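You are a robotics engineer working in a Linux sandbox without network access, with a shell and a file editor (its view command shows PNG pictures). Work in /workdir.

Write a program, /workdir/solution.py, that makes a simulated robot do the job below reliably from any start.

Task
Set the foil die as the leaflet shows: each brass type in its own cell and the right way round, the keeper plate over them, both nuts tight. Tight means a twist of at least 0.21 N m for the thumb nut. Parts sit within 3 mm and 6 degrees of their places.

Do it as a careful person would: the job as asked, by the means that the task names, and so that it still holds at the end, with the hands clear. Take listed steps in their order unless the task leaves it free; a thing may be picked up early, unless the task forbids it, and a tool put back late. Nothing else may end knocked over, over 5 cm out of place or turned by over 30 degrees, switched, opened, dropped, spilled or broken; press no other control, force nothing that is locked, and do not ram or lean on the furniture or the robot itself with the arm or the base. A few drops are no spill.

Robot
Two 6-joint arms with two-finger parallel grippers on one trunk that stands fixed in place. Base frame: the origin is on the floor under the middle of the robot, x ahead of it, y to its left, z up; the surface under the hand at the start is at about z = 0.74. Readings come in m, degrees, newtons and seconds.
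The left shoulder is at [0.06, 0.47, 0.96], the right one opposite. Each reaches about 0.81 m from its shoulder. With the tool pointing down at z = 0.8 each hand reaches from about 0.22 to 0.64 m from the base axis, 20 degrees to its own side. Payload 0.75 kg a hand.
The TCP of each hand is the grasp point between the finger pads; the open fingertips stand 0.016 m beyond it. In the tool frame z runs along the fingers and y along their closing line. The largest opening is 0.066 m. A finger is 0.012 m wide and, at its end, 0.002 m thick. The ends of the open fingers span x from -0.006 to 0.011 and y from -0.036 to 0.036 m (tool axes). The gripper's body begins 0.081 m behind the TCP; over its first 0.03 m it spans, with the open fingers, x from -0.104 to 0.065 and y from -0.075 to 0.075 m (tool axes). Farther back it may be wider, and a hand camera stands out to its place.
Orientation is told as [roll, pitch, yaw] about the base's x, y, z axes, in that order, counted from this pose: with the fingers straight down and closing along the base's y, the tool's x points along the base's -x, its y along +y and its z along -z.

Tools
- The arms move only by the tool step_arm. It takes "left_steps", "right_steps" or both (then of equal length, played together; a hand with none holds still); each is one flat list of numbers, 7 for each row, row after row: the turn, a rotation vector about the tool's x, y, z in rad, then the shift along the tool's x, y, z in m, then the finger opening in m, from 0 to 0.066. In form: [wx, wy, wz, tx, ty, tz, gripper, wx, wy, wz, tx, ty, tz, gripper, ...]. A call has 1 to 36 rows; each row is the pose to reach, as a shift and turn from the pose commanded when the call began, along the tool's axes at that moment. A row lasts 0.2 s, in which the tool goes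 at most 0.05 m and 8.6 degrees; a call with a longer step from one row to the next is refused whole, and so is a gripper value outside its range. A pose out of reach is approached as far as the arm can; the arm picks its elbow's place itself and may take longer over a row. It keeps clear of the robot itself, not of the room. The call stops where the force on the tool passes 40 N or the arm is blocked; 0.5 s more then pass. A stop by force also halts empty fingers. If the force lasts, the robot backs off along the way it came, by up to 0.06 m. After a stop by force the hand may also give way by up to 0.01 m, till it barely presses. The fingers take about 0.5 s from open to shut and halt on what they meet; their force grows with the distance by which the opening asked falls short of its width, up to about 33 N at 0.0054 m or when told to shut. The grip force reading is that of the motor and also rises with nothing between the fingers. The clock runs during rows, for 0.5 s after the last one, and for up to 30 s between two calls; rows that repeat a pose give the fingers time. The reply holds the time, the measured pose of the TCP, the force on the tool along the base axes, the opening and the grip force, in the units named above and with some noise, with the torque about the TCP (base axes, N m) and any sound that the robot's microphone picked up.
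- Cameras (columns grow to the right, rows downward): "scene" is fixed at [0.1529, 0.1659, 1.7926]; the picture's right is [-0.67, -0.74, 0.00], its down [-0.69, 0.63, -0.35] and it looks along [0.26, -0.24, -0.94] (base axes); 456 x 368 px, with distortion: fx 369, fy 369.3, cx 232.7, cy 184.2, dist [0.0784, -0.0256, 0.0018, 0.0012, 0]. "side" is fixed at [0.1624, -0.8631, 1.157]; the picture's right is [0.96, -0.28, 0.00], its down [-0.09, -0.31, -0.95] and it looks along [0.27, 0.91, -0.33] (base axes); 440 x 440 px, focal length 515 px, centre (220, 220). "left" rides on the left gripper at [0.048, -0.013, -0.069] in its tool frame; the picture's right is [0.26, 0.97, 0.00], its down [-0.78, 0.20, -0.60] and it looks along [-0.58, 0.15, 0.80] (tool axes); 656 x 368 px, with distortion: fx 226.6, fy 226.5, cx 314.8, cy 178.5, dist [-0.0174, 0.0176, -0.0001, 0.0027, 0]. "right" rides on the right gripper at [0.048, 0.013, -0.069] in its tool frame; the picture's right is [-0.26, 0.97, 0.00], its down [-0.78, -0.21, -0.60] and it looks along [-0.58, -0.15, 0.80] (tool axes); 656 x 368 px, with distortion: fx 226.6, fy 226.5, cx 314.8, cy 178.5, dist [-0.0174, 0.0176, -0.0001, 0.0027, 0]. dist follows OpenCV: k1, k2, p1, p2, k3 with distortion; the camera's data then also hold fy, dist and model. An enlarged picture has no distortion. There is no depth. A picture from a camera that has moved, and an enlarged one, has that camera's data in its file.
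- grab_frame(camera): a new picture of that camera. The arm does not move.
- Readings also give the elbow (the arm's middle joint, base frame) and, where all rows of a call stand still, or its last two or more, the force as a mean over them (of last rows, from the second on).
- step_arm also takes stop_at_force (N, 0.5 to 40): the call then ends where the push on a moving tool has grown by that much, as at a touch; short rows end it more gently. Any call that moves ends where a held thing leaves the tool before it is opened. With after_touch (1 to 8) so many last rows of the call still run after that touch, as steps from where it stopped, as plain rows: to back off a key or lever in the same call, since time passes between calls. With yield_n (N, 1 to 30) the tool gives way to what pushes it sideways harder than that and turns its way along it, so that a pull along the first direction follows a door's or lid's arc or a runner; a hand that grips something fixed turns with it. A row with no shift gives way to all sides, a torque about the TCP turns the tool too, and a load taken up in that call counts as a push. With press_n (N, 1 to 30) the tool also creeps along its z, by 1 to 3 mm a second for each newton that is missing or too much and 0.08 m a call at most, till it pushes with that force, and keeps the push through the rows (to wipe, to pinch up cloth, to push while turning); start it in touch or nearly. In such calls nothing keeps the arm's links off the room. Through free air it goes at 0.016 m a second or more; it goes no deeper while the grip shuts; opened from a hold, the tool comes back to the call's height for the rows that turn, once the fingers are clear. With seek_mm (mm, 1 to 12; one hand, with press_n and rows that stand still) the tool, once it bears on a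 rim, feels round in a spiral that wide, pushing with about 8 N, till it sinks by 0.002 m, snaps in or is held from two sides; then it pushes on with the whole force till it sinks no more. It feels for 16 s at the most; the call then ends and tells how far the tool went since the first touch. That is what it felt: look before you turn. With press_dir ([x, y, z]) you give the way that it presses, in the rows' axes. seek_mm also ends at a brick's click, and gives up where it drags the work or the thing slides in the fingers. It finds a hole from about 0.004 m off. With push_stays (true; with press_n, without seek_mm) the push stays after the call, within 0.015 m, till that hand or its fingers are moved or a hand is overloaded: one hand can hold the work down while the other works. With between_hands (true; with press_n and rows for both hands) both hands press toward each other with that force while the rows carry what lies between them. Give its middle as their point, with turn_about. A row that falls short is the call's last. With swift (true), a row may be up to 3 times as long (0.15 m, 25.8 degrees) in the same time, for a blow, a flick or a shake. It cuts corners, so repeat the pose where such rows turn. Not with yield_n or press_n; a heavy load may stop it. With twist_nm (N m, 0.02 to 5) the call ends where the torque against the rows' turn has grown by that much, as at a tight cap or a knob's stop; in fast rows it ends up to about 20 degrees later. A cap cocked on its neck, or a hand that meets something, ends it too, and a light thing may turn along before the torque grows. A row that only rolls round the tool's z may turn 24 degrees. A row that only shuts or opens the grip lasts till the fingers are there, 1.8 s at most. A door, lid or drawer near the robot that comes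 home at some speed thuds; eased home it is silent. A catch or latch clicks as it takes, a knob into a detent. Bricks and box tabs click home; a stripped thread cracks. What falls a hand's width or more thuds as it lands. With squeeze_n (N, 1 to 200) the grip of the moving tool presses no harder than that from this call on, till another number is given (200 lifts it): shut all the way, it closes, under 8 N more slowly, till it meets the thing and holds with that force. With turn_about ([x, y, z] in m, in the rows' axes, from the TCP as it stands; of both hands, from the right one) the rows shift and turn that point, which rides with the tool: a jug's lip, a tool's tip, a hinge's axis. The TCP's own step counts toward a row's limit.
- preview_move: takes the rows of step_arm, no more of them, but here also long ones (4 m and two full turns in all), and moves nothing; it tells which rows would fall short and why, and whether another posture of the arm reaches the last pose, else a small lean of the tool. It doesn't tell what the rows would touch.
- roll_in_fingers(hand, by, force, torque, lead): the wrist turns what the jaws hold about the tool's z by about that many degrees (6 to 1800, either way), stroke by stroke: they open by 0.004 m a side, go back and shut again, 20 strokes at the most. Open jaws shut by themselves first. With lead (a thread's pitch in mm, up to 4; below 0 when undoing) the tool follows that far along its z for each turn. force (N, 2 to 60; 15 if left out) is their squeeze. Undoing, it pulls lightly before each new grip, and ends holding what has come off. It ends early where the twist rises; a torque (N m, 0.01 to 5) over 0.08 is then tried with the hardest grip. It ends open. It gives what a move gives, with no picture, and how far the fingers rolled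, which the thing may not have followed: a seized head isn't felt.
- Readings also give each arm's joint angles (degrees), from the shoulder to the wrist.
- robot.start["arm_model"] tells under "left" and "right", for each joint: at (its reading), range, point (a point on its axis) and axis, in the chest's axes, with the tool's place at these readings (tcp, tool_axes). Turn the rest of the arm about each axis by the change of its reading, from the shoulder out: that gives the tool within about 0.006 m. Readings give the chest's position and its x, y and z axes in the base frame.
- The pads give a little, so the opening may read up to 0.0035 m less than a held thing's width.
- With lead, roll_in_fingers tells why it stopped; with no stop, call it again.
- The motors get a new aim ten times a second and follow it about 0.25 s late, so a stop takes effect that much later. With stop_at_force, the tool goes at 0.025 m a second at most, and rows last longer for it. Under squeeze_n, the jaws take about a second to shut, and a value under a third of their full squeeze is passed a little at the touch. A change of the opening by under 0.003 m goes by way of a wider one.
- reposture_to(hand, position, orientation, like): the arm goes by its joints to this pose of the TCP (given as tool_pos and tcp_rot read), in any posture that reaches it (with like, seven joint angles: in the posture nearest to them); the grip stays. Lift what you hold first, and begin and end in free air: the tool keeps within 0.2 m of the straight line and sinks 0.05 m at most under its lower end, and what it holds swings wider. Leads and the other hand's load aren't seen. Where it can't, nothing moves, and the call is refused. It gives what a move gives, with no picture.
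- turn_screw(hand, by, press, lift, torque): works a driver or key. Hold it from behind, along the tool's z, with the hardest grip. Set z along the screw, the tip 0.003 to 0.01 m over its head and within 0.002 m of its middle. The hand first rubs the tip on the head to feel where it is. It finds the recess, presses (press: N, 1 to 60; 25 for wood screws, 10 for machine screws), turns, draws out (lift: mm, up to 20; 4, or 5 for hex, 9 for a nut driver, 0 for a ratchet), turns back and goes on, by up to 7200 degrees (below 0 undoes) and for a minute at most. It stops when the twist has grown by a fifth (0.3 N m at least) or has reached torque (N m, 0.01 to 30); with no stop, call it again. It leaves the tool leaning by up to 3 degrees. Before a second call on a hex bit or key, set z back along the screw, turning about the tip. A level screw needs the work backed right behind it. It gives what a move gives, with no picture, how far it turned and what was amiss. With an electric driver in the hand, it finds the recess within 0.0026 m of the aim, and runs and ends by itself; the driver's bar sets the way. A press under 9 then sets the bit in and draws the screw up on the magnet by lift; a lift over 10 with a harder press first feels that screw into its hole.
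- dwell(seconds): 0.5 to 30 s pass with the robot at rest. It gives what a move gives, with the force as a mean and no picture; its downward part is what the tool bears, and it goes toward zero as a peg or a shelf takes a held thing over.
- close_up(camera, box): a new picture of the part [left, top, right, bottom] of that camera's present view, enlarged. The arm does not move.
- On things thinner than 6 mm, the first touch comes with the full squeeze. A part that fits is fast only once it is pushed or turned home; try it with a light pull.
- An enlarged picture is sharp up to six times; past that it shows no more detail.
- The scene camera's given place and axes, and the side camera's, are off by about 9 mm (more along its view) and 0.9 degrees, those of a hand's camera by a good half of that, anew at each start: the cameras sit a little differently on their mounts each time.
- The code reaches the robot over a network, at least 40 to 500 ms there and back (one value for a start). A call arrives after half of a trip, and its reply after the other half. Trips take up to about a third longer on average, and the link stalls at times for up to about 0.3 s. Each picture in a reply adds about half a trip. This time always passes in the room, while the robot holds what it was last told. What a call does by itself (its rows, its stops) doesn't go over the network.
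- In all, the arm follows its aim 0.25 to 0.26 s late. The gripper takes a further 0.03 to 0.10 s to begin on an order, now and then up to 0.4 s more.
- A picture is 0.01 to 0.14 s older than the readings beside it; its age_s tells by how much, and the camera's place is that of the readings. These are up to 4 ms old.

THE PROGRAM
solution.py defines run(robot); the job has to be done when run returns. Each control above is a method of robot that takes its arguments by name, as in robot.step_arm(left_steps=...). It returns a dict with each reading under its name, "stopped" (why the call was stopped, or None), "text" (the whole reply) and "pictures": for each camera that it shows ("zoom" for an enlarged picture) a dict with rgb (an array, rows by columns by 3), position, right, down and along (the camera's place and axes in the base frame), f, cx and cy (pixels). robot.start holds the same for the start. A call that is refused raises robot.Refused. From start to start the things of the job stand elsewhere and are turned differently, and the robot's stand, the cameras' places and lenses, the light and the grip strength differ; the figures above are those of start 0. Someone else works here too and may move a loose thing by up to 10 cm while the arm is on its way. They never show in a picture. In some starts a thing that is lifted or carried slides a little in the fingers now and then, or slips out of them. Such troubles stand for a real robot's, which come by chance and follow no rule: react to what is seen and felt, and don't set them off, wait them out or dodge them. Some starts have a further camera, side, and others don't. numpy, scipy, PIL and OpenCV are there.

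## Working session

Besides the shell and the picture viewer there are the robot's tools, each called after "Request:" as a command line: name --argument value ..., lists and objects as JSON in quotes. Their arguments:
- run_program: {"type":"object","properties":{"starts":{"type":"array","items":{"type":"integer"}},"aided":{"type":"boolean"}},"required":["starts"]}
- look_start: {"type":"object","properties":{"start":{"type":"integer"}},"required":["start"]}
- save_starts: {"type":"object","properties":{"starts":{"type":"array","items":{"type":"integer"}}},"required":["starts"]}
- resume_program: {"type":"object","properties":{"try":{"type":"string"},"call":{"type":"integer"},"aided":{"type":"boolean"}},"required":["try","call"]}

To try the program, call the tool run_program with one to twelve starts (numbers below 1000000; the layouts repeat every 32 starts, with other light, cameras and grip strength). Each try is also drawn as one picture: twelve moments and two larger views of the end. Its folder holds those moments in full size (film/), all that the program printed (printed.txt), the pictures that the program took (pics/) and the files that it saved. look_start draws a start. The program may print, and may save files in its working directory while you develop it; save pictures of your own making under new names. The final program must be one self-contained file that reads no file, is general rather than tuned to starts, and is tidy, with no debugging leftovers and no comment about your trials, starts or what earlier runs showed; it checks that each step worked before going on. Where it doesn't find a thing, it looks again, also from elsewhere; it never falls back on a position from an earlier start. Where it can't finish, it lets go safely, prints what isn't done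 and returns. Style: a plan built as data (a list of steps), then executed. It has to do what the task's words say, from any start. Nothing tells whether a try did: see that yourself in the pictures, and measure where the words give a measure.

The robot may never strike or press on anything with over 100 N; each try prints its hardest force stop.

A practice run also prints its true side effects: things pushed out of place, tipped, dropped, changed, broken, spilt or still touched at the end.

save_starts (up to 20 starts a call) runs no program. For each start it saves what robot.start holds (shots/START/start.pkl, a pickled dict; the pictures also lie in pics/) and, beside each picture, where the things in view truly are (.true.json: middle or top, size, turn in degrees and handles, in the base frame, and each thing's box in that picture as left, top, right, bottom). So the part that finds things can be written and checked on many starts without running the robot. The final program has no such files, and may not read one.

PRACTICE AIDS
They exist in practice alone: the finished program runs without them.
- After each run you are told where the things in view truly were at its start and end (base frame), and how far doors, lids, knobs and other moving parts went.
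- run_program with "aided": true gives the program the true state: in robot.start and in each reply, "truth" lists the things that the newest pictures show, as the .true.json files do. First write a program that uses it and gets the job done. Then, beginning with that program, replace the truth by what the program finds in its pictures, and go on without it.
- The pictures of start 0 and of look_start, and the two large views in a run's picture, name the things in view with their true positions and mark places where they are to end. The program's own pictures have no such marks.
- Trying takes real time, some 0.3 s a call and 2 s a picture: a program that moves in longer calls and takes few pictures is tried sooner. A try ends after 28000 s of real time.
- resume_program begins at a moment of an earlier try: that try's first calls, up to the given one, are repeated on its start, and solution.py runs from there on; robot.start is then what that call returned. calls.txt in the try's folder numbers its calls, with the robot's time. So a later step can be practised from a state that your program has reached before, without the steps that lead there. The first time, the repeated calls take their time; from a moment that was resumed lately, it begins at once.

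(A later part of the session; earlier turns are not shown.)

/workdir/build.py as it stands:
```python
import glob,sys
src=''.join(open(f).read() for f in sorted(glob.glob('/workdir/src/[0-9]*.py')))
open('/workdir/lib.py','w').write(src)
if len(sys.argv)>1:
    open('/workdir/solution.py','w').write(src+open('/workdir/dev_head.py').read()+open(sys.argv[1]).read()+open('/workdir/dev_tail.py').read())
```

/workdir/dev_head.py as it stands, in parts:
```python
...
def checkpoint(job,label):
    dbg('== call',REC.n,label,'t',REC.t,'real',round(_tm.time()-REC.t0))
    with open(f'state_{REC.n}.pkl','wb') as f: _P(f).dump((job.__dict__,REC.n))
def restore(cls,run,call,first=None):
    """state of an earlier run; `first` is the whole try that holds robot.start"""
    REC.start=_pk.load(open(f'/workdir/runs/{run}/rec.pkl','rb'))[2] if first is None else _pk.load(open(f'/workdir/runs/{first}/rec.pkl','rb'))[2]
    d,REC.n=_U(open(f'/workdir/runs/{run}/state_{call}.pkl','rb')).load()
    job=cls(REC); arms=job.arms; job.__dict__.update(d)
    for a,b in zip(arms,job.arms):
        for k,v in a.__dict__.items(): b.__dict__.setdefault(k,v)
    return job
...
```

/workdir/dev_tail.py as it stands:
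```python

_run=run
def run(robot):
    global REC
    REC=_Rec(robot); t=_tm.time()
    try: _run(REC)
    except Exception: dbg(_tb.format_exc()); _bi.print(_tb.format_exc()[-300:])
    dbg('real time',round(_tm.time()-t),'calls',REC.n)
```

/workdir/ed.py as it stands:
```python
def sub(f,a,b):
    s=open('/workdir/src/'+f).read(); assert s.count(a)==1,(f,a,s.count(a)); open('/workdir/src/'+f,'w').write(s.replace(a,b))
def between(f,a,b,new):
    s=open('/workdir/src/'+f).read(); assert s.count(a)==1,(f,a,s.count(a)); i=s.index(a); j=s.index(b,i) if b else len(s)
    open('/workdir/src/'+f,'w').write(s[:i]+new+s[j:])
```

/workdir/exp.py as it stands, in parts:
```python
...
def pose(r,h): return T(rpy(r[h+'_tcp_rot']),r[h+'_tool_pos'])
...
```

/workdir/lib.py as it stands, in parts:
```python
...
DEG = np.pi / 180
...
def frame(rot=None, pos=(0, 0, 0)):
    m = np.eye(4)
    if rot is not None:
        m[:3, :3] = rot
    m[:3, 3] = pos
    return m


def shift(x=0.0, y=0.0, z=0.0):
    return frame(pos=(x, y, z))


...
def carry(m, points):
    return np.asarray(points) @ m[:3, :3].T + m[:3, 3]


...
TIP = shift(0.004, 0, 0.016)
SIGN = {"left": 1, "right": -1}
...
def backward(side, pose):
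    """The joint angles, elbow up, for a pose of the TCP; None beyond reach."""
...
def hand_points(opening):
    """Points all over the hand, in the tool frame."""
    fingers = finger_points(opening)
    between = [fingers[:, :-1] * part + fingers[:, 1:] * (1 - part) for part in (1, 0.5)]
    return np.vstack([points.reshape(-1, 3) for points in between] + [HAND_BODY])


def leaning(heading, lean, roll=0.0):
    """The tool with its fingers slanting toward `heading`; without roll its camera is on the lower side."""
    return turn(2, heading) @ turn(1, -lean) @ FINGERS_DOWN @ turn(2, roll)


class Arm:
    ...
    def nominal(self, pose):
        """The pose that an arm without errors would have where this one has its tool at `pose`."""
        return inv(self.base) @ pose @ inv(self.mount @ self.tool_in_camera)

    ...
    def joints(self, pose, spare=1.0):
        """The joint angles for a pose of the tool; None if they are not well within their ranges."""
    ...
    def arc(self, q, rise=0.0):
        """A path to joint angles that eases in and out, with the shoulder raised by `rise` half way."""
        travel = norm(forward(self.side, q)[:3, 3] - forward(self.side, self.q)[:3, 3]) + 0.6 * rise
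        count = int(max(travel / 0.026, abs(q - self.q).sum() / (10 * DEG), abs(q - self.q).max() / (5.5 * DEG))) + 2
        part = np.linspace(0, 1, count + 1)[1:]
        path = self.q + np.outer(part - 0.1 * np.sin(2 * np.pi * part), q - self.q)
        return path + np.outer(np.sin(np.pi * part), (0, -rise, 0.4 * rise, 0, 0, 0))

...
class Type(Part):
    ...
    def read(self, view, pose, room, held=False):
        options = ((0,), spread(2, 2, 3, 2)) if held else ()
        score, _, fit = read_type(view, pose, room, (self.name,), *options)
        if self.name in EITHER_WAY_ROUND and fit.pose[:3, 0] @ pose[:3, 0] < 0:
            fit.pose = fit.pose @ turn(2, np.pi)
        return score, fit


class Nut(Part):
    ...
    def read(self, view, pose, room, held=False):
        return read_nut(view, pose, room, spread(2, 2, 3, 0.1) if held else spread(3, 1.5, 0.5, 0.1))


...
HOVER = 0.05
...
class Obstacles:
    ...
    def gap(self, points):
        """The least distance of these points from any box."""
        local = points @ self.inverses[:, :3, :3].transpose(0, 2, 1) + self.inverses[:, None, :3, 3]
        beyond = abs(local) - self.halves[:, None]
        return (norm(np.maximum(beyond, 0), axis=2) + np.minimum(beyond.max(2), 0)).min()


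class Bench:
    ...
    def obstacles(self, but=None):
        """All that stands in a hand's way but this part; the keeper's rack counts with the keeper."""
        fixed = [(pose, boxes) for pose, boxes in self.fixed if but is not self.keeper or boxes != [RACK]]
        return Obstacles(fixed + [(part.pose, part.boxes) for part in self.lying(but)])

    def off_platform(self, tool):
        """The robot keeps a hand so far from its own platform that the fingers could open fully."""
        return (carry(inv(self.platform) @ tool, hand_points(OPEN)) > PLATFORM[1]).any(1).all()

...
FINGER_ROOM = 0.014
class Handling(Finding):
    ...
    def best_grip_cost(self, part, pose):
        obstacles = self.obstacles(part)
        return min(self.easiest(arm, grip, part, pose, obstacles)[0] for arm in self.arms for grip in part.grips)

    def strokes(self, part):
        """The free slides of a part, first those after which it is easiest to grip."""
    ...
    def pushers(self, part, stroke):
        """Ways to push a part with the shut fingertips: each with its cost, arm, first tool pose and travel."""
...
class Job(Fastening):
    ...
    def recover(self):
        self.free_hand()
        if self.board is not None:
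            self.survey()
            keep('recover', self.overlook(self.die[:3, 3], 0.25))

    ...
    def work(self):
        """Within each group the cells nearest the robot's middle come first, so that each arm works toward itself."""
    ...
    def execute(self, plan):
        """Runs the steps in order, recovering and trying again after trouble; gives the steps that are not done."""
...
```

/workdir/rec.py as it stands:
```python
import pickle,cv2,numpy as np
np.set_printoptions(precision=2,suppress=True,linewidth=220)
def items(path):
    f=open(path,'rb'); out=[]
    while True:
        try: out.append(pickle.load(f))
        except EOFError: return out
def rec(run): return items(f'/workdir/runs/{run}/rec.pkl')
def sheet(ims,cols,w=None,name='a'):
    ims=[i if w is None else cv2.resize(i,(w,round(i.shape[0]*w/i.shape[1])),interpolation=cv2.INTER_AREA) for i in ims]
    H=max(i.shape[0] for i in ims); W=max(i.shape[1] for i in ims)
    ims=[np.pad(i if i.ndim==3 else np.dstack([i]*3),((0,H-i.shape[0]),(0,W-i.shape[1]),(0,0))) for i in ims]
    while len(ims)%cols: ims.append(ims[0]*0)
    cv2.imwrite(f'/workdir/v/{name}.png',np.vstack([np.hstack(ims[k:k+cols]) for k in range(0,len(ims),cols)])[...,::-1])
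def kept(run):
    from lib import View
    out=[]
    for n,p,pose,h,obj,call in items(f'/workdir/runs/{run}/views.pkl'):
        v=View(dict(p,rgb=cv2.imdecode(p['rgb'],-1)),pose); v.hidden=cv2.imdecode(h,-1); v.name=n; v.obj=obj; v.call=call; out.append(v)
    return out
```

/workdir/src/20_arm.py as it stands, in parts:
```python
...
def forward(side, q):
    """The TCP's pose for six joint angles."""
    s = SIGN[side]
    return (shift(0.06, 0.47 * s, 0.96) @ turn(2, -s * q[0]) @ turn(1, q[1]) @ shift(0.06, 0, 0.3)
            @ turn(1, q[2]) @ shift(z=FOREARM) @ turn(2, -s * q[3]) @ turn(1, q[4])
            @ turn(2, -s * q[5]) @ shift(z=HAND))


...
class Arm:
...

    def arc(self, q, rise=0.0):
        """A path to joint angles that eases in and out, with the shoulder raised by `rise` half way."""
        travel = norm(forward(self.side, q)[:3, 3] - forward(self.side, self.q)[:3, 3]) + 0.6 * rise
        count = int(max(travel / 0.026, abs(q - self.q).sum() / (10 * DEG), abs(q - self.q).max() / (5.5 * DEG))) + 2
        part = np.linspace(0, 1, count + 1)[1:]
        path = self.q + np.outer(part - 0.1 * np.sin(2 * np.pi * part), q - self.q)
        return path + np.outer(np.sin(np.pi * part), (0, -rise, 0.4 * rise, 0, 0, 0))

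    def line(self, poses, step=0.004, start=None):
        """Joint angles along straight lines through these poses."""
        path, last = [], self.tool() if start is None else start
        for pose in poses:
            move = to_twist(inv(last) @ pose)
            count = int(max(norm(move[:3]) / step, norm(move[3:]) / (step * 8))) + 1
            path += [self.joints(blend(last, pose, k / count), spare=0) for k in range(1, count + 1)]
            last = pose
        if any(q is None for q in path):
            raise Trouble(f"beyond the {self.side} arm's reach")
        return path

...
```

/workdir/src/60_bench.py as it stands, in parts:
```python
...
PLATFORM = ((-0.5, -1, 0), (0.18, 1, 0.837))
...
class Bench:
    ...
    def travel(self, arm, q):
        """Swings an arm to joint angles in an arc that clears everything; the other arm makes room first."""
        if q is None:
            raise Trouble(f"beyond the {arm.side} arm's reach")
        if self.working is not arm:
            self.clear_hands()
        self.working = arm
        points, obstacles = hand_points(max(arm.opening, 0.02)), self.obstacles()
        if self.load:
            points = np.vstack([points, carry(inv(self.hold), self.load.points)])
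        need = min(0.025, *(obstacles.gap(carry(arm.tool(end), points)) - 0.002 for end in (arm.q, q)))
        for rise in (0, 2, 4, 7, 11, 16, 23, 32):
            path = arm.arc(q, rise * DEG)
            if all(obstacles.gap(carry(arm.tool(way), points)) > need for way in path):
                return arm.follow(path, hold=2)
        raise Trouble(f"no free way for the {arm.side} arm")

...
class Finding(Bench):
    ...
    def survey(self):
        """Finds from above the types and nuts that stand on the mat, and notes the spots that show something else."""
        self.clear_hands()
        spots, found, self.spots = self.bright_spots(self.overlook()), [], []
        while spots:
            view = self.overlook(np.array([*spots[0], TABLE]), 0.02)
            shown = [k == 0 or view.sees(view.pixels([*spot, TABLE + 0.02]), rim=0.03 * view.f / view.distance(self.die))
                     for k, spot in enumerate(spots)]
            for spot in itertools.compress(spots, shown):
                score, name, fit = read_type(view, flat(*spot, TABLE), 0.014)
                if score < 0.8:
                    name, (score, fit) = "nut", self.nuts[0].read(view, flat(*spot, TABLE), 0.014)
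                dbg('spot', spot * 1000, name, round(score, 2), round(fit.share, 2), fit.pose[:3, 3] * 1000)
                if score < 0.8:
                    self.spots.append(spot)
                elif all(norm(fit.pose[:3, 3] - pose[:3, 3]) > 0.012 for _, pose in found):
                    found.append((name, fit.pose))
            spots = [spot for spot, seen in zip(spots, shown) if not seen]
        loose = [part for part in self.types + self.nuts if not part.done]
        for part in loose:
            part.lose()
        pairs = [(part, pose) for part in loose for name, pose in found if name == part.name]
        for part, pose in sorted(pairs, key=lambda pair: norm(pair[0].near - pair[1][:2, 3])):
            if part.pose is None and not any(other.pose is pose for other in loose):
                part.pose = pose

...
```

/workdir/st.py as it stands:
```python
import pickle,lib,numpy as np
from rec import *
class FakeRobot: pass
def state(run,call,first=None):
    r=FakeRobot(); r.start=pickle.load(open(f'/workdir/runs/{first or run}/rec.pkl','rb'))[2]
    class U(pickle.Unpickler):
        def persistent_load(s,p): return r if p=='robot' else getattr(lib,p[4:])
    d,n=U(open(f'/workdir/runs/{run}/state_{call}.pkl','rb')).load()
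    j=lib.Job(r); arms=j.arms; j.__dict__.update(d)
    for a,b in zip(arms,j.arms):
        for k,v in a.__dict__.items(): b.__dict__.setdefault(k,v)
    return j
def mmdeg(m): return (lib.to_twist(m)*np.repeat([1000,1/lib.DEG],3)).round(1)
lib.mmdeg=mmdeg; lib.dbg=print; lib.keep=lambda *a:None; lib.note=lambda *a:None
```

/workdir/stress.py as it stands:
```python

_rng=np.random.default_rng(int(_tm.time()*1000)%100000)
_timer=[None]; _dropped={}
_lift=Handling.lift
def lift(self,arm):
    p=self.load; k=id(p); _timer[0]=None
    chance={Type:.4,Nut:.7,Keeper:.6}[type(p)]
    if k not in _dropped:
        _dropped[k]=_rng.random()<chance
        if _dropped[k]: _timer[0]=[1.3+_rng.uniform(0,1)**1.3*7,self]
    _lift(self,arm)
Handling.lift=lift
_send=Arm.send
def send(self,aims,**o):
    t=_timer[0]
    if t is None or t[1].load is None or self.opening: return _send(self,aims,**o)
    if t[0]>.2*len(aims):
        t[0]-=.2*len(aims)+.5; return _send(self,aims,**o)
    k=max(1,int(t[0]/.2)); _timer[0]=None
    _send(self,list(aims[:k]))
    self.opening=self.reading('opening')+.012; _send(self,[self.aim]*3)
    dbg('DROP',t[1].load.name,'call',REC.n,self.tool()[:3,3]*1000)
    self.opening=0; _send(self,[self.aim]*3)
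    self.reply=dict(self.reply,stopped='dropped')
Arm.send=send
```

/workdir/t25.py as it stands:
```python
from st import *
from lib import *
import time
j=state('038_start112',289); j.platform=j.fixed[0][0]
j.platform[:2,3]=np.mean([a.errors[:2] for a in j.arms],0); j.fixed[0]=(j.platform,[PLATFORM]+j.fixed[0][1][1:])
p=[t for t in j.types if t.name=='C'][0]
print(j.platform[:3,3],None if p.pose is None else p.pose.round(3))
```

```bash
cd /workdir && cat >> t25.py <<'E'
t=time.time()
print('grip',j.best_grip_cost(p,p.pose))
for s in j.strokes(p):
    o=list(j.pushers(p,s))
    if o:
        b=min(o,key=lambda o:o[0]); print(s*1000,len(o),b[0],b[1].side,(b[2]@TIP)[:3,3]*1000,b[2][:3,2], j.best_grip_cost(p,frame(pos=s)@p.pose)); break
print(time.time()-t)
E
python3 t25.py; grep -h '^spot' runs/03[3-8]_start*/log.txt | awk '{s=$0; sub(/^spot \[[^]]*\] /,"",s); split(s,a," "); if(a[2]>=0.8) print a[1],a[2],a[3]}' | sort -k3 -n | head -20
```

```text
[ 0.01 -0.02  0.  ] [[-0.26  0.   -0.97  0.23]
 [-0.97 -0.    0.26  0.07]
 [ 0.    1.    0.    0.75]
 [ 0.    0.    0.    1.  ]]
grip inf
[21.21 21.21  0.  ] 19 -2.0521108531594296 right [204.97  60.37 746.  ] [-0.4   0.4  -0.83] inf
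37.64993095397949
I 0.8 0.0
I 0.8 0.0
I 0.8 0.0
I 0.8 0.0
I 0.8 0.0
I 0.8 0.0
I 0.8 0.0
I 0.81 0.0
I 0.81 0.0
I 0.81 0.0
I 0.81 0.0
I 0.81 0.0
I 0.81 0.0
I 0.81 0.0
I 0.82 0.0
I 0.82 0.0
I 0.82 0.0
I 0.82 0.0
o 0.97 0.37
o 0.97 0.43
```

```bash
cd /workdir && cat > p1.py <<'E'
from ed import *
sub('60_bench.py','''                if score < 0.8:
                    name, (score, fit) = "nut"''','''                if score < 0.8 or fit.share < 0.15:
                    name, (score, fit) = "nut"''')
E
python3 p1.py && cat > e19.py <<'E'
def run(robot):
    job=restore(Job,'038_start112',289)
    job.platform=job.fixed[0][0]
    job.platform[:2,3]=np.mean([a.errors[:2] for a in job.arms],0); job.fixed[0]=(job.platform,[PLATFORM]+job.fixed[0][1][1:])
    checkpoint(job,'x')
    job.execute(job.work()[4:5])
E
python3 build.py e19.py; ls runs | tail -5; cat runs/039_start112/calls.txt | head -3; grep -h '^spot' runs/03[3-8]_start*/log.txt | grep ' I 0.8' | head -8
```

```text
038_start112
038_start113
039_start112
040_start112
041_start112
1 2.2 s reposture_to
2 4.2 s reposture_to
3 4.3 s close_up
spot [ 238. -620.] I 0.81 0.0 [ 224.2 -611.6  740. ]
spot [ 240. -620.] I 0.82 0.0 [ 226.2 -611.6  740. ]
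spot [334. 512.] I 0.8 0.0 [324.4 504.2 740. ]
spot [ 242. -620.] I 0.81 0.0 [ 231.8 -611.6  740. ]
spot [ 240. -620.] I 0.81 0.0 [ 226.2 -611.6  740. ]
spot [334. 512.] I 0.8 0.0 [323.2 504.2 740. ]
spot [290. 512.] I 0.82 0.0 [279.8 504.2 740. ]
spot [312. 512.] I 0.8 0.0 [299.4 504.2 740. ]
```

Request:
resume_program --try "038_start112" --call 289 --aided true

```text
start 112: the program ran to its end; ended at 981 s after 158 calls; force stops 0; side effects: none; picture: runs/042_start112/film.png
truly, at the start (base frame, m): letter b type middle [0.509, -0.261, 0.754], turned -82.0 degrees; letter r type middle [0.397, 0.178, 0.754], turned -101.0 degrees; letter i type middle [0.662, 0.257, 0.754], turned -63.0 degrees; letter m type middle [0.281, -0.272, 0.754], turned 167.0 degrees; letter c type middle [0.239, 0.095, 0.754], turned -19.0 degrees; letter a type middle [0.376, -0.36, 0.754], turned -71.0 degrees; letter s type middle [0.461, 0.229, 0.754], turned 113.0 degrees; letter k type middle [0.357, -0.091, 0.754], turned 0.0 degrees; diamond type middle [0.329, 0.173, 0.754], turned -142.0 degrees; letter n type middle [0.573, -0.259, 0.754], turned -18.0 degrees; letter o type middle [0.418, 0.294, 0.754], turned -104.0 degrees; figure eight type middle [0.582, -0.323, 0.754], turned 96.0 degrees; diamond type middle [0.548, 0.209, 0.754], turned -72.0 degrees; keeper plate middle [0.632, 0.017, 0.761], turned -94.0 degrees; thumb nut middle [0.494, 0.276, 0.75], turned -89.0 degrees; thumb nut middle [0.675, -0.258, 0.75], turned -140.0 degrees
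truly, at the end (base frame, m): letter b type middle [0.506, -0.07, 0.764], turned -90.0 degrees; letter r type middle [0.506, -0.05, 0.764], turned -90.0 degrees; letter i type middle [0.506, -0.03, 0.764], turned -90.0 degrees; letter m type middle [0.506, -0.01, 0.764], turned -90.0 degrees; letter c type middle [0.232, 0.122, 0.748], turned 177.0 degrees; letter a type middle [0.376, -0.36, 0.754], turned -71.0 degrees; letter s type middle [0.461, 0.229, 0.754], turned 113.0 degrees; letter k type middle [0.357, -0.091, 0.754], turned 0.0 degrees; diamond type middle [0.329, 0.173, 0.754], turned -142.0 degrees; letter n type middle [0.573, -0.259, 0.754], turned -18.0 degrees; letter o type middle [0.418, 0.294, 0.754], turned -104.0 degrees; figure eight type middle [0.582, -0.323, 0.754], turned 96.0 degrees; diamond type middle [0.548, 0.209, 0.754], turned -72.0 degrees; keeper plate middle [0.632, 0.017, 0.761], turned -94.0 degrees; thumb nut middle [0.494, 0.276, 0.75], turned -89.0 degrees; thumb nut middle [0.675, -0.258, 0.75], turned -140.0 degrees
set the C in cell 4: no free way for the left arm
set the C in cell 4: no free way for the left arm
set the C in cell 4: no free way for the left arm
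set the C in cell 4: no free way for the left arm
set the C in cell 4: no free way for the left arm
set the C in cell 4: no free way for the left arm
set the C in cell 4: no free way for the left arm
```

```bash
cd /workdir && grep -v '^  #\|^spot' runs/042_start112/log.txt | cut -c1-200 | head -40; grep '^  #' runs/042_start112/log.txt | cut -c1-160 | head
```

```text
== call 289 x t 0 real 0
== call 289 ('set the C in cell 4', 0) t 0 real 0
NUDGE C -2.0521108531594296 right [27.58 27.58  0.  ] [-0.4   0.4  -0.83]
search C [241.76  97.16 740.  ] score 150 tilt 90 [238.9  100.01 740.  ]
NUDGE C -2.275447377662172 left [74.  0.  0.] [-0.31  0.   -0.95]
TROUBLE set the C in cell 4 no free way for the left arm
== call 304 ('set the C in cell 4', 1) t 726.1 real 93
search C [240. 102. 750.] score 147 tilt 90 [238.57 100.57 740.  ]
NUDGE C -2.2758617199544022 left [74.  0.  0.] [-0.31  0.   -0.95]
TROUBLE set the C in cell 4 no free way for the left arm
== call 327 ('set the C in cell 4', 2) t 765.7 real 136
search C [240. 102. 750.] score 148 tilt 90 [238.57  99.23 740.  ]
NUDGE C -2.2749466570897163 left [74.  0.  0.] [-0.31  0.   -0.95]
TROUBLE set the C in cell 4 no free way for the left arm
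== call 350 ('set the C in cell 4', 3) t 805.0 real 176
search C [240. 102. 750.] score 147 tilt 90 [238.57 100.57 740.  ]
NUDGE C -2.2758617199544022 left [74.  0.  0.] [-0.31  0.   -0.95]
TROUBLE set the C in cell 4 no free way for the left arm
== call 373 ('set the C in cell 4', 4) t 844.1 real 211
search C [240. 102. 750.] score 148 tilt 90 [238.57  99.23 740.  ]
NUDGE C -2.2749466570897163 left [74.  0.  0.] [-0.31  0.   -0.95]
TROUBLE set the C in cell 4 no free way for the left arm
== call 396 ('set the C in cell 4', 5) t 883.5 real 244
search C [240. 102. 750.] score 148 tilt 90 [238.57 100.57 740.  ]
NUDGE C -2.2758617199544022 left [74.  0.  0.] [-0.31  0.   -0.95]
TROUBLE set the C in cell 4 no free way for the left arm
== call 419 ('set the C in cell 4', 6) t 922.8 real 274
search C [240. 102. 750.] score 149 tilt 90 [238.57  99.23 740.  ]
NUDGE C -2.2749466570897163 left [74.  0.  0.] [-0.31  0.   -0.95]
TROUBLE set the C in cell 4 no free way for the left arm
real time 313 calls 447
```

```bash
cd /workdir && cat > t26.py <<'E'
from st import *
from lib import *
j=state('042_start112',327,'038_start112')
p=[t for t in j.types if t.name=='C'][0]
print(p.pose.round(3), j.working and j.working.side)
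ob=j.obstacles(p)
for arm in j.arms:
    for g in p.grips:
        tool=p.pose@g.hold
        lean=np.arctan2(-tool[2,0],-tool[2,2])/DEG
        if abs(tool[2,1])>.25 or not -48<lean<53: continue
        hand=carry(tool,hand_points(g.width+FINGER_ROOM))
        print(arm.side,round(g.lean/DEG),g.width,'lean',round(lean),tool[:3,2].round(2),'joints',arm.joints(tool) is not None,arm.joints(tool,0) is not None,'plat',j.off_platform(tool),'gap',round(ob.gap(hand)*1000,1), (backward(arm.side,arm.nominal(tool))/DEG).round() if backward(arm.side,arm.nominal(tool)) is not None else None)
s=np.array([.06,0,0]); o=min(j.pushers(p,s),key=lambda o:o[0]); arm,tool=o[1:3]
arm.q=arm.joints(shift(0.3, 0.58 * SIGN[arm.side], 0.95) @ leaning(0, 10 * DEG))
q=arm.joints(shift(z=HOVER)@tool); ob=j.obstacles(); pts=hand_points(.02)
print(q/DEG,arm.q/DEG)
for rise in (0,4,11,23,32):
    print(rise,np.array([ob.gap(carry(arm.tool(w),pts))*1000 for w in arm.arc(q,rise*DEG)]).round())
E
python3 t26.py
```

```text
[[-0.    0.   -1.    0.25]
 [-1.   -0.    0.    0.1 ]
 [ 0.    1.    0.    0.75]
 [ 0.    0.    0.    1.  ]] left
left -42 0.022 lean 48 [ 0.74 -0.   -0.67] joints True True plat False gap -63.7 [ 89.  36. 120. -71.  53. 149.]
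left -80 0.022 lean 10 [ 0.17  0.   -0.98] joints True True plat False gap -11.4 [ 70.  27. 115. -18.  35.  84.]
left -70 0.022 lean 20 [ 0.34 -0.   -0.94] joints True True plat False gap -23.4 [ 75.  28. 118. -37.  35. 105.]
left -60 0.022 lean 30 [ 0.5  -0.   -0.87] joints True True plat False gap -39.8 [ 81.  29. 120. -54.  39. 125.]
left -50 0.022 lean 40 [ 0.64 -0.   -0.77] joints True True plat False gap -57.7 [ 86.  33. 120. -65.  46. 140.]
left 42 0.022 lean -48 [ 0.74 -0.   -0.67] joints True True plat False gap -101.0 [ 90.  37. 120. -71.  52. -31.]
left 50 0.022 lean -40 [ 0.64 -0.   -0.77] joints True True plat False gap -83.2 [ 86.  33. 120. -65.  45. -39.]
left 60 0.022 lean -30 [ 0.5  -0.   -0.87] joints True True plat False gap -57.8 [ 81.  30. 120. -54.  38. -54.]
left 70 0.022 lean -20 [ 0.34 -0.   -0.94] joints True True plat False gap -33.3 [ 76.  28. 119. -37.  34. -74.]
left 80 0.022 lean -10 [ 0.17 -0.   -0.98] joints True True plat False gap -10.4 [ 70.  27. 116. -17.  34. -96.]
right -42 0.022 lean 48 [ 0.74 -0.   -0.67] joints False False plat False gap -63.7 [ 89.  77.  27. -49.  80. 100.]
right -80 0.022 lean 10 [ 0.17  0.   -0.98] joints False False plat False gap -11.4 None
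right -70 0.022 lean 20 [ 0.34 -0.   -0.94] joints False False plat False gap -23.4 [ 81.  75.  21. -20.  82.  84.]
right -60 0.022 lean 30 [ 0.5  -0.   -0.87] joints False False plat False gap -39.8 [ 84.  73.  27. -31.  78.  90.]
right -50 0.022 lean 40 [ 0.64 -0.   -0.77] joints False False plat False gap -57.7 [ 87.  75.  29. -41.  78.  97.]
right 42 0.022 lean -48 [ 0.74 -0.   -0.67] joints False False plat False gap -101.0 [ 90.  78.  27. -49.  80. -79.]
right 50 0.022 lean -40 [ 0.64 -0.   -0.77] joints False False plat False gap -83.2 [ 88.  75.  29. -41.  78. -83.]
right 60 0.022 lean -30 [ 0.5  -0.   -0.87] joints False False plat False gap -57.8 [ 85.  73.  29. -31.  78. -89.]
right 70 0.022 lean -20 [ 0.34 -0.   -0.94] joints False False plat False gap -33.3 [ 82.  74.  24. -21.  80. -95.]
right 80 0.022 lean -10 [ 0.17 -0.   -0.98] joints False False plat False gap -10.4 None
[  60.88   25.58  107.21   15.6    56.47 -132.01] [-32.36 -19.13 131.85   4.5   57.08 -37.47]
0 [144. 147. 150. 153. 157. 162. 167. 172. 172. 167. 161. 154. 147. 128. 112. 102. 103.  92.  75.  65.  63.  68.  57.  46.  37.  29.  22.  16.]
4 [144. 147. 150. 154. 158. 162. 167. 172. 177. 179. 174. 168. 162. 144. 129. 119. 118. 107.  91.  80.  76.  71.  58.  47.  37.  29.  22.  16.]
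11 [145. 148. 151. 154. 158. 163. 167. 172. 177. 181. 184. 184. 182. 171. 157. 148. 145. 134. 118. 104.  88.  73.  59.  47.  38.  29.  23.  16.]
23 [145. 148. 152. 155. 158. 162. 166. 170. 174. 178. 181. 183. 185. 184. 182. 178. 170. 160. 149. 135. 121. 106.  90.  75.  60.  47.  36.  29.  22.  16.]
32 [145. 148. 151. 154. 157. 160. 164. 167. 170. 173. 176. 179. 181. 183. 184. 185. 184. 181. 176. 170. 162. 152. 142. 130. 117. 103.  89.  74.  60.  46.  34.  27.  21.  16.]
```

```bash
cd /workdir && grep -n "\.arc(" src/*.py && cat > p1.py <<'E'
from ed import *
between('20_arm.py','    def arc(self, q, rise=0.0):','    def line(self','''    def arc(self, start, end, rise):
        """A path between joint angles that eases in and out, with the shoulder raised by `rise` half way."""
        travel = norm(forward(self.side, end)[:3, 3] - forward(self.side, start)[:3, 3]) + 0.6 * rise
        count = int(max(travel / 0.026, abs(end - start).sum() / (10 * DEG), abs(end - start).max() / (5.5 * DEG))) + 2
        part = np.linspace(0, 1, count + 1)[1:]
        path = start + np.outer(part - 0.1 * np.sin(2 * np.pi * part), end - start)
        return path + np.outer(np.sin(np.pi * part), (0, -rise, 0.4 * rise, 0, 0, 0))

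    def ways(self, q):
        """Paths to these joint angles: ever higher arcs, and then such arcs between places above both ends."""
        for out, back in itertools.product((0, 0.05, 0.1), repeat=2):
            with contextlib.suppress(Trouble):
                up = self.line([shift(z=out) @ self.tool()], 0.015) if out else []
                down = self.line([shift(z=back) @ self.tool(q)], 0.015, self.tool(q))[::-1] + [q] if back else [q]
                for rise in (0, 2, 4, 7, 11, 16, 23, 32):
                    yield [*up, *self.arc([self.q, *up][-1], down[0], rise * DEG), *down[1:]]

''')
sub('60_bench.py','''        for rise in (0, 2, 4, 7, 11, 16, 23, 32):
            path = arm.arc(q, rise * DEG)
            if all''','''        for path in arm.ways(q):
            if all''')
sub('60_bench.py','Swings an arm to joint angles in an arc that clears everything','Swings an arm to joint angles by a way that clears everything')
E
python3 p1.py && cat > e19.py <<'E'
def run(robot):
    job=restore(Job,'042_start112',304,'038_start112')
    checkpoint(job,'x')
    job.recover()
    job.execute(job.work()[4:5])
E
python3 build.py e19.py
```

```text
src/60_bench.py:81:            path = arm.arc(q, rise * DEG)
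```

Request:
resume_program --try "042_start112" --call 304 --aided true

```text
start 112: the program ran to its end; ended at 914 s after 69 calls; force stops 0; side effects: none; picture: runs/043_start112/film.png
truly, at the start (base frame, m): letter b type middle [0.509, -0.261, 0.754], turned -82.0 degrees; letter r type middle [0.397, 0.178, 0.754], turned -101.0 degrees; letter i type middle [0.662, 0.257, 0.754], turned -63.0 degrees; letter m type middle [0.281, -0.272, 0.754], turned 167.0 degrees; letter c type middle [0.239, 0.095, 0.754], turned -19.0 degrees; letter a type middle [0.376, -0.36, 0.754], turned -71.0 degrees; letter s type middle [0.461, 0.229, 0.754], turned 113.0 degrees; letter k type middle [0.357, -0.091, 0.754], turned 0.0 degrees; diamond type middle [0.329, 0.173, 0.754], turned -142.0 degrees; letter n type middle [0.573, -0.259, 0.754], turned -18.0 degrees; letter o type middle [0.418, 0.294, 0.754], turned -104.0 degrees; figure eight type middle [0.582, -0.323, 0.754], turned 96.0 degrees; diamond type middle [0.548, 0.209, 0.754], turned -72.0 degrees; keeper plate middle [0.632, 0.017, 0.761], turned -94.0 degrees; thumb nut middle [0.494, 0.276, 0.75], turned -89.0 degrees; thumb nut middle [0.675, -0.258, 0.75], turned -140.0 degrees
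truly, at the end (base frame, m): letter b type middle [0.506, -0.07, 0.764], turned -90.0 degrees; letter r type middle [0.506, -0.05, 0.764], turned -90.0 degrees; letter i type middle [0.506, -0.03, 0.764], turned -90.0 degrees; letter m type middle [0.506, -0.01, 0.764], turned -90.0 degrees; letter c type middle [0.506, 0.01, 0.764], turned -90.0 degrees; letter a type middle [0.376, -0.36, 0.754], turned -71.0 degrees; letter s type middle [0.461, 0.229, 0.754], turned 113.0 degrees; letter k type middle [0.357, -0.091, 0.754], turned 0.0 degrees; diamond type middle [0.329, 0.173, 0.754], turned -142.0 degrees; letter n type middle [0.573, -0.259, 0.754], turned -18.0 degrees; letter o type middle [0.418, 0.294, 0.754], turned -104.0 degrees; figure eight type middle [0.582, -0.323, 0.754], turned 96.0 degrees; diamond type middle [0.548, 0.209, 0.754], turned -72.0 degrees; keeper plate middle [0.632, 0.017, 0.761], turned -94.0 degrees; thumb nut middle [0.494, 0.276, 0.75], turned -89.0 degrees; thumb nut middle [0.675, -0.258, 0.75], turned -140.0 degrees
```

```bash
cd /workdir && grep -v '^  #\|^spot' runs/043_start112/log.txt | cut -c1-160 | head -20; python3 - <<'E'
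s=open('stress.py').read()
s=s.replace('''    chance={Type:.4,Nut:.7,Keeper:.6}[type(p)]
    if k not in _dropped:
        _dropped[k]=_rng.random()<chance
        if _dropped[k]: _timer[0]=[1.3+_rng.uniform(0,1)**1.3*7,self]
''','''    chance={Type:.25,Nut:.75,Keeper:.5}[type(p)]*.45**_dropped.get(k,0)
    if _dropped.get(k,0)<2 and _rng.random()<chance: _timer[0]=[1.3+_rng.uniform(0,1)**1.3*7,self]
    _dropped[k]=_dropped.get(k,0)+1
''')
open('stress.py','w').write(s)
E
python3 build.py stress.py
```

```text
== call 304 x t 0 real 0
== call 321 ('set the C in cell 4', 0) t 739.6 real 15
search C [240. 102. 750.] score 148 tilt 90 [238.57 100.57 740.  ]
NUDGE C -2.2758617199544022 left [74.  0.  0.] [-0.31  0.   -0.95]
search C [292.57 100.57 740.  ] score 142 tilt 90 [309.61  99.3  740.  ]
MOVE C left lean -60 0.022 [0.32 0.1  0.75] 90 (array([0.3 , 0.22]), -160, 15)
reshape C 128.55 [-1.2  0.   2.4  0.   0.   0. ]
at grip [ 0.1  0.1  0.3  0.1  0.  -0.1]
gripped 0.0212 30.5
put [-0.2  2.4  2.4  0.2 -0.1 -0.2]
search C [300.83 218.45 740.  ] score 104 tilt 0 [300.76 214.17 740.  ]
  read C 0.97
MOVE C left lean 22 0.022 [0.3  0.21 0.74] 0 None
refind C 0.98 [ 0.4  0.  -0.4 -0.   0.  -0.3]
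at grip [ 0.3  1.4 -0.2  0.2  0.1  0.2]
gripped 0.0212 31.4
hold C 0.87 77 0.55 [ 0.4 -1.  -0.3 -0.3 -0.1  0.1] 0.0212
die 191 0.85 [-0.1 -0.   0.4  0.  -0.  -0. ]
entry [-0.6 -0.2  9.4 -6.6 -3.6  0.1]
down  [ 0.4 -0.8  4.9 -6.7 -3.9 -0.2] [-1.1, 1.9, 2.8]
```

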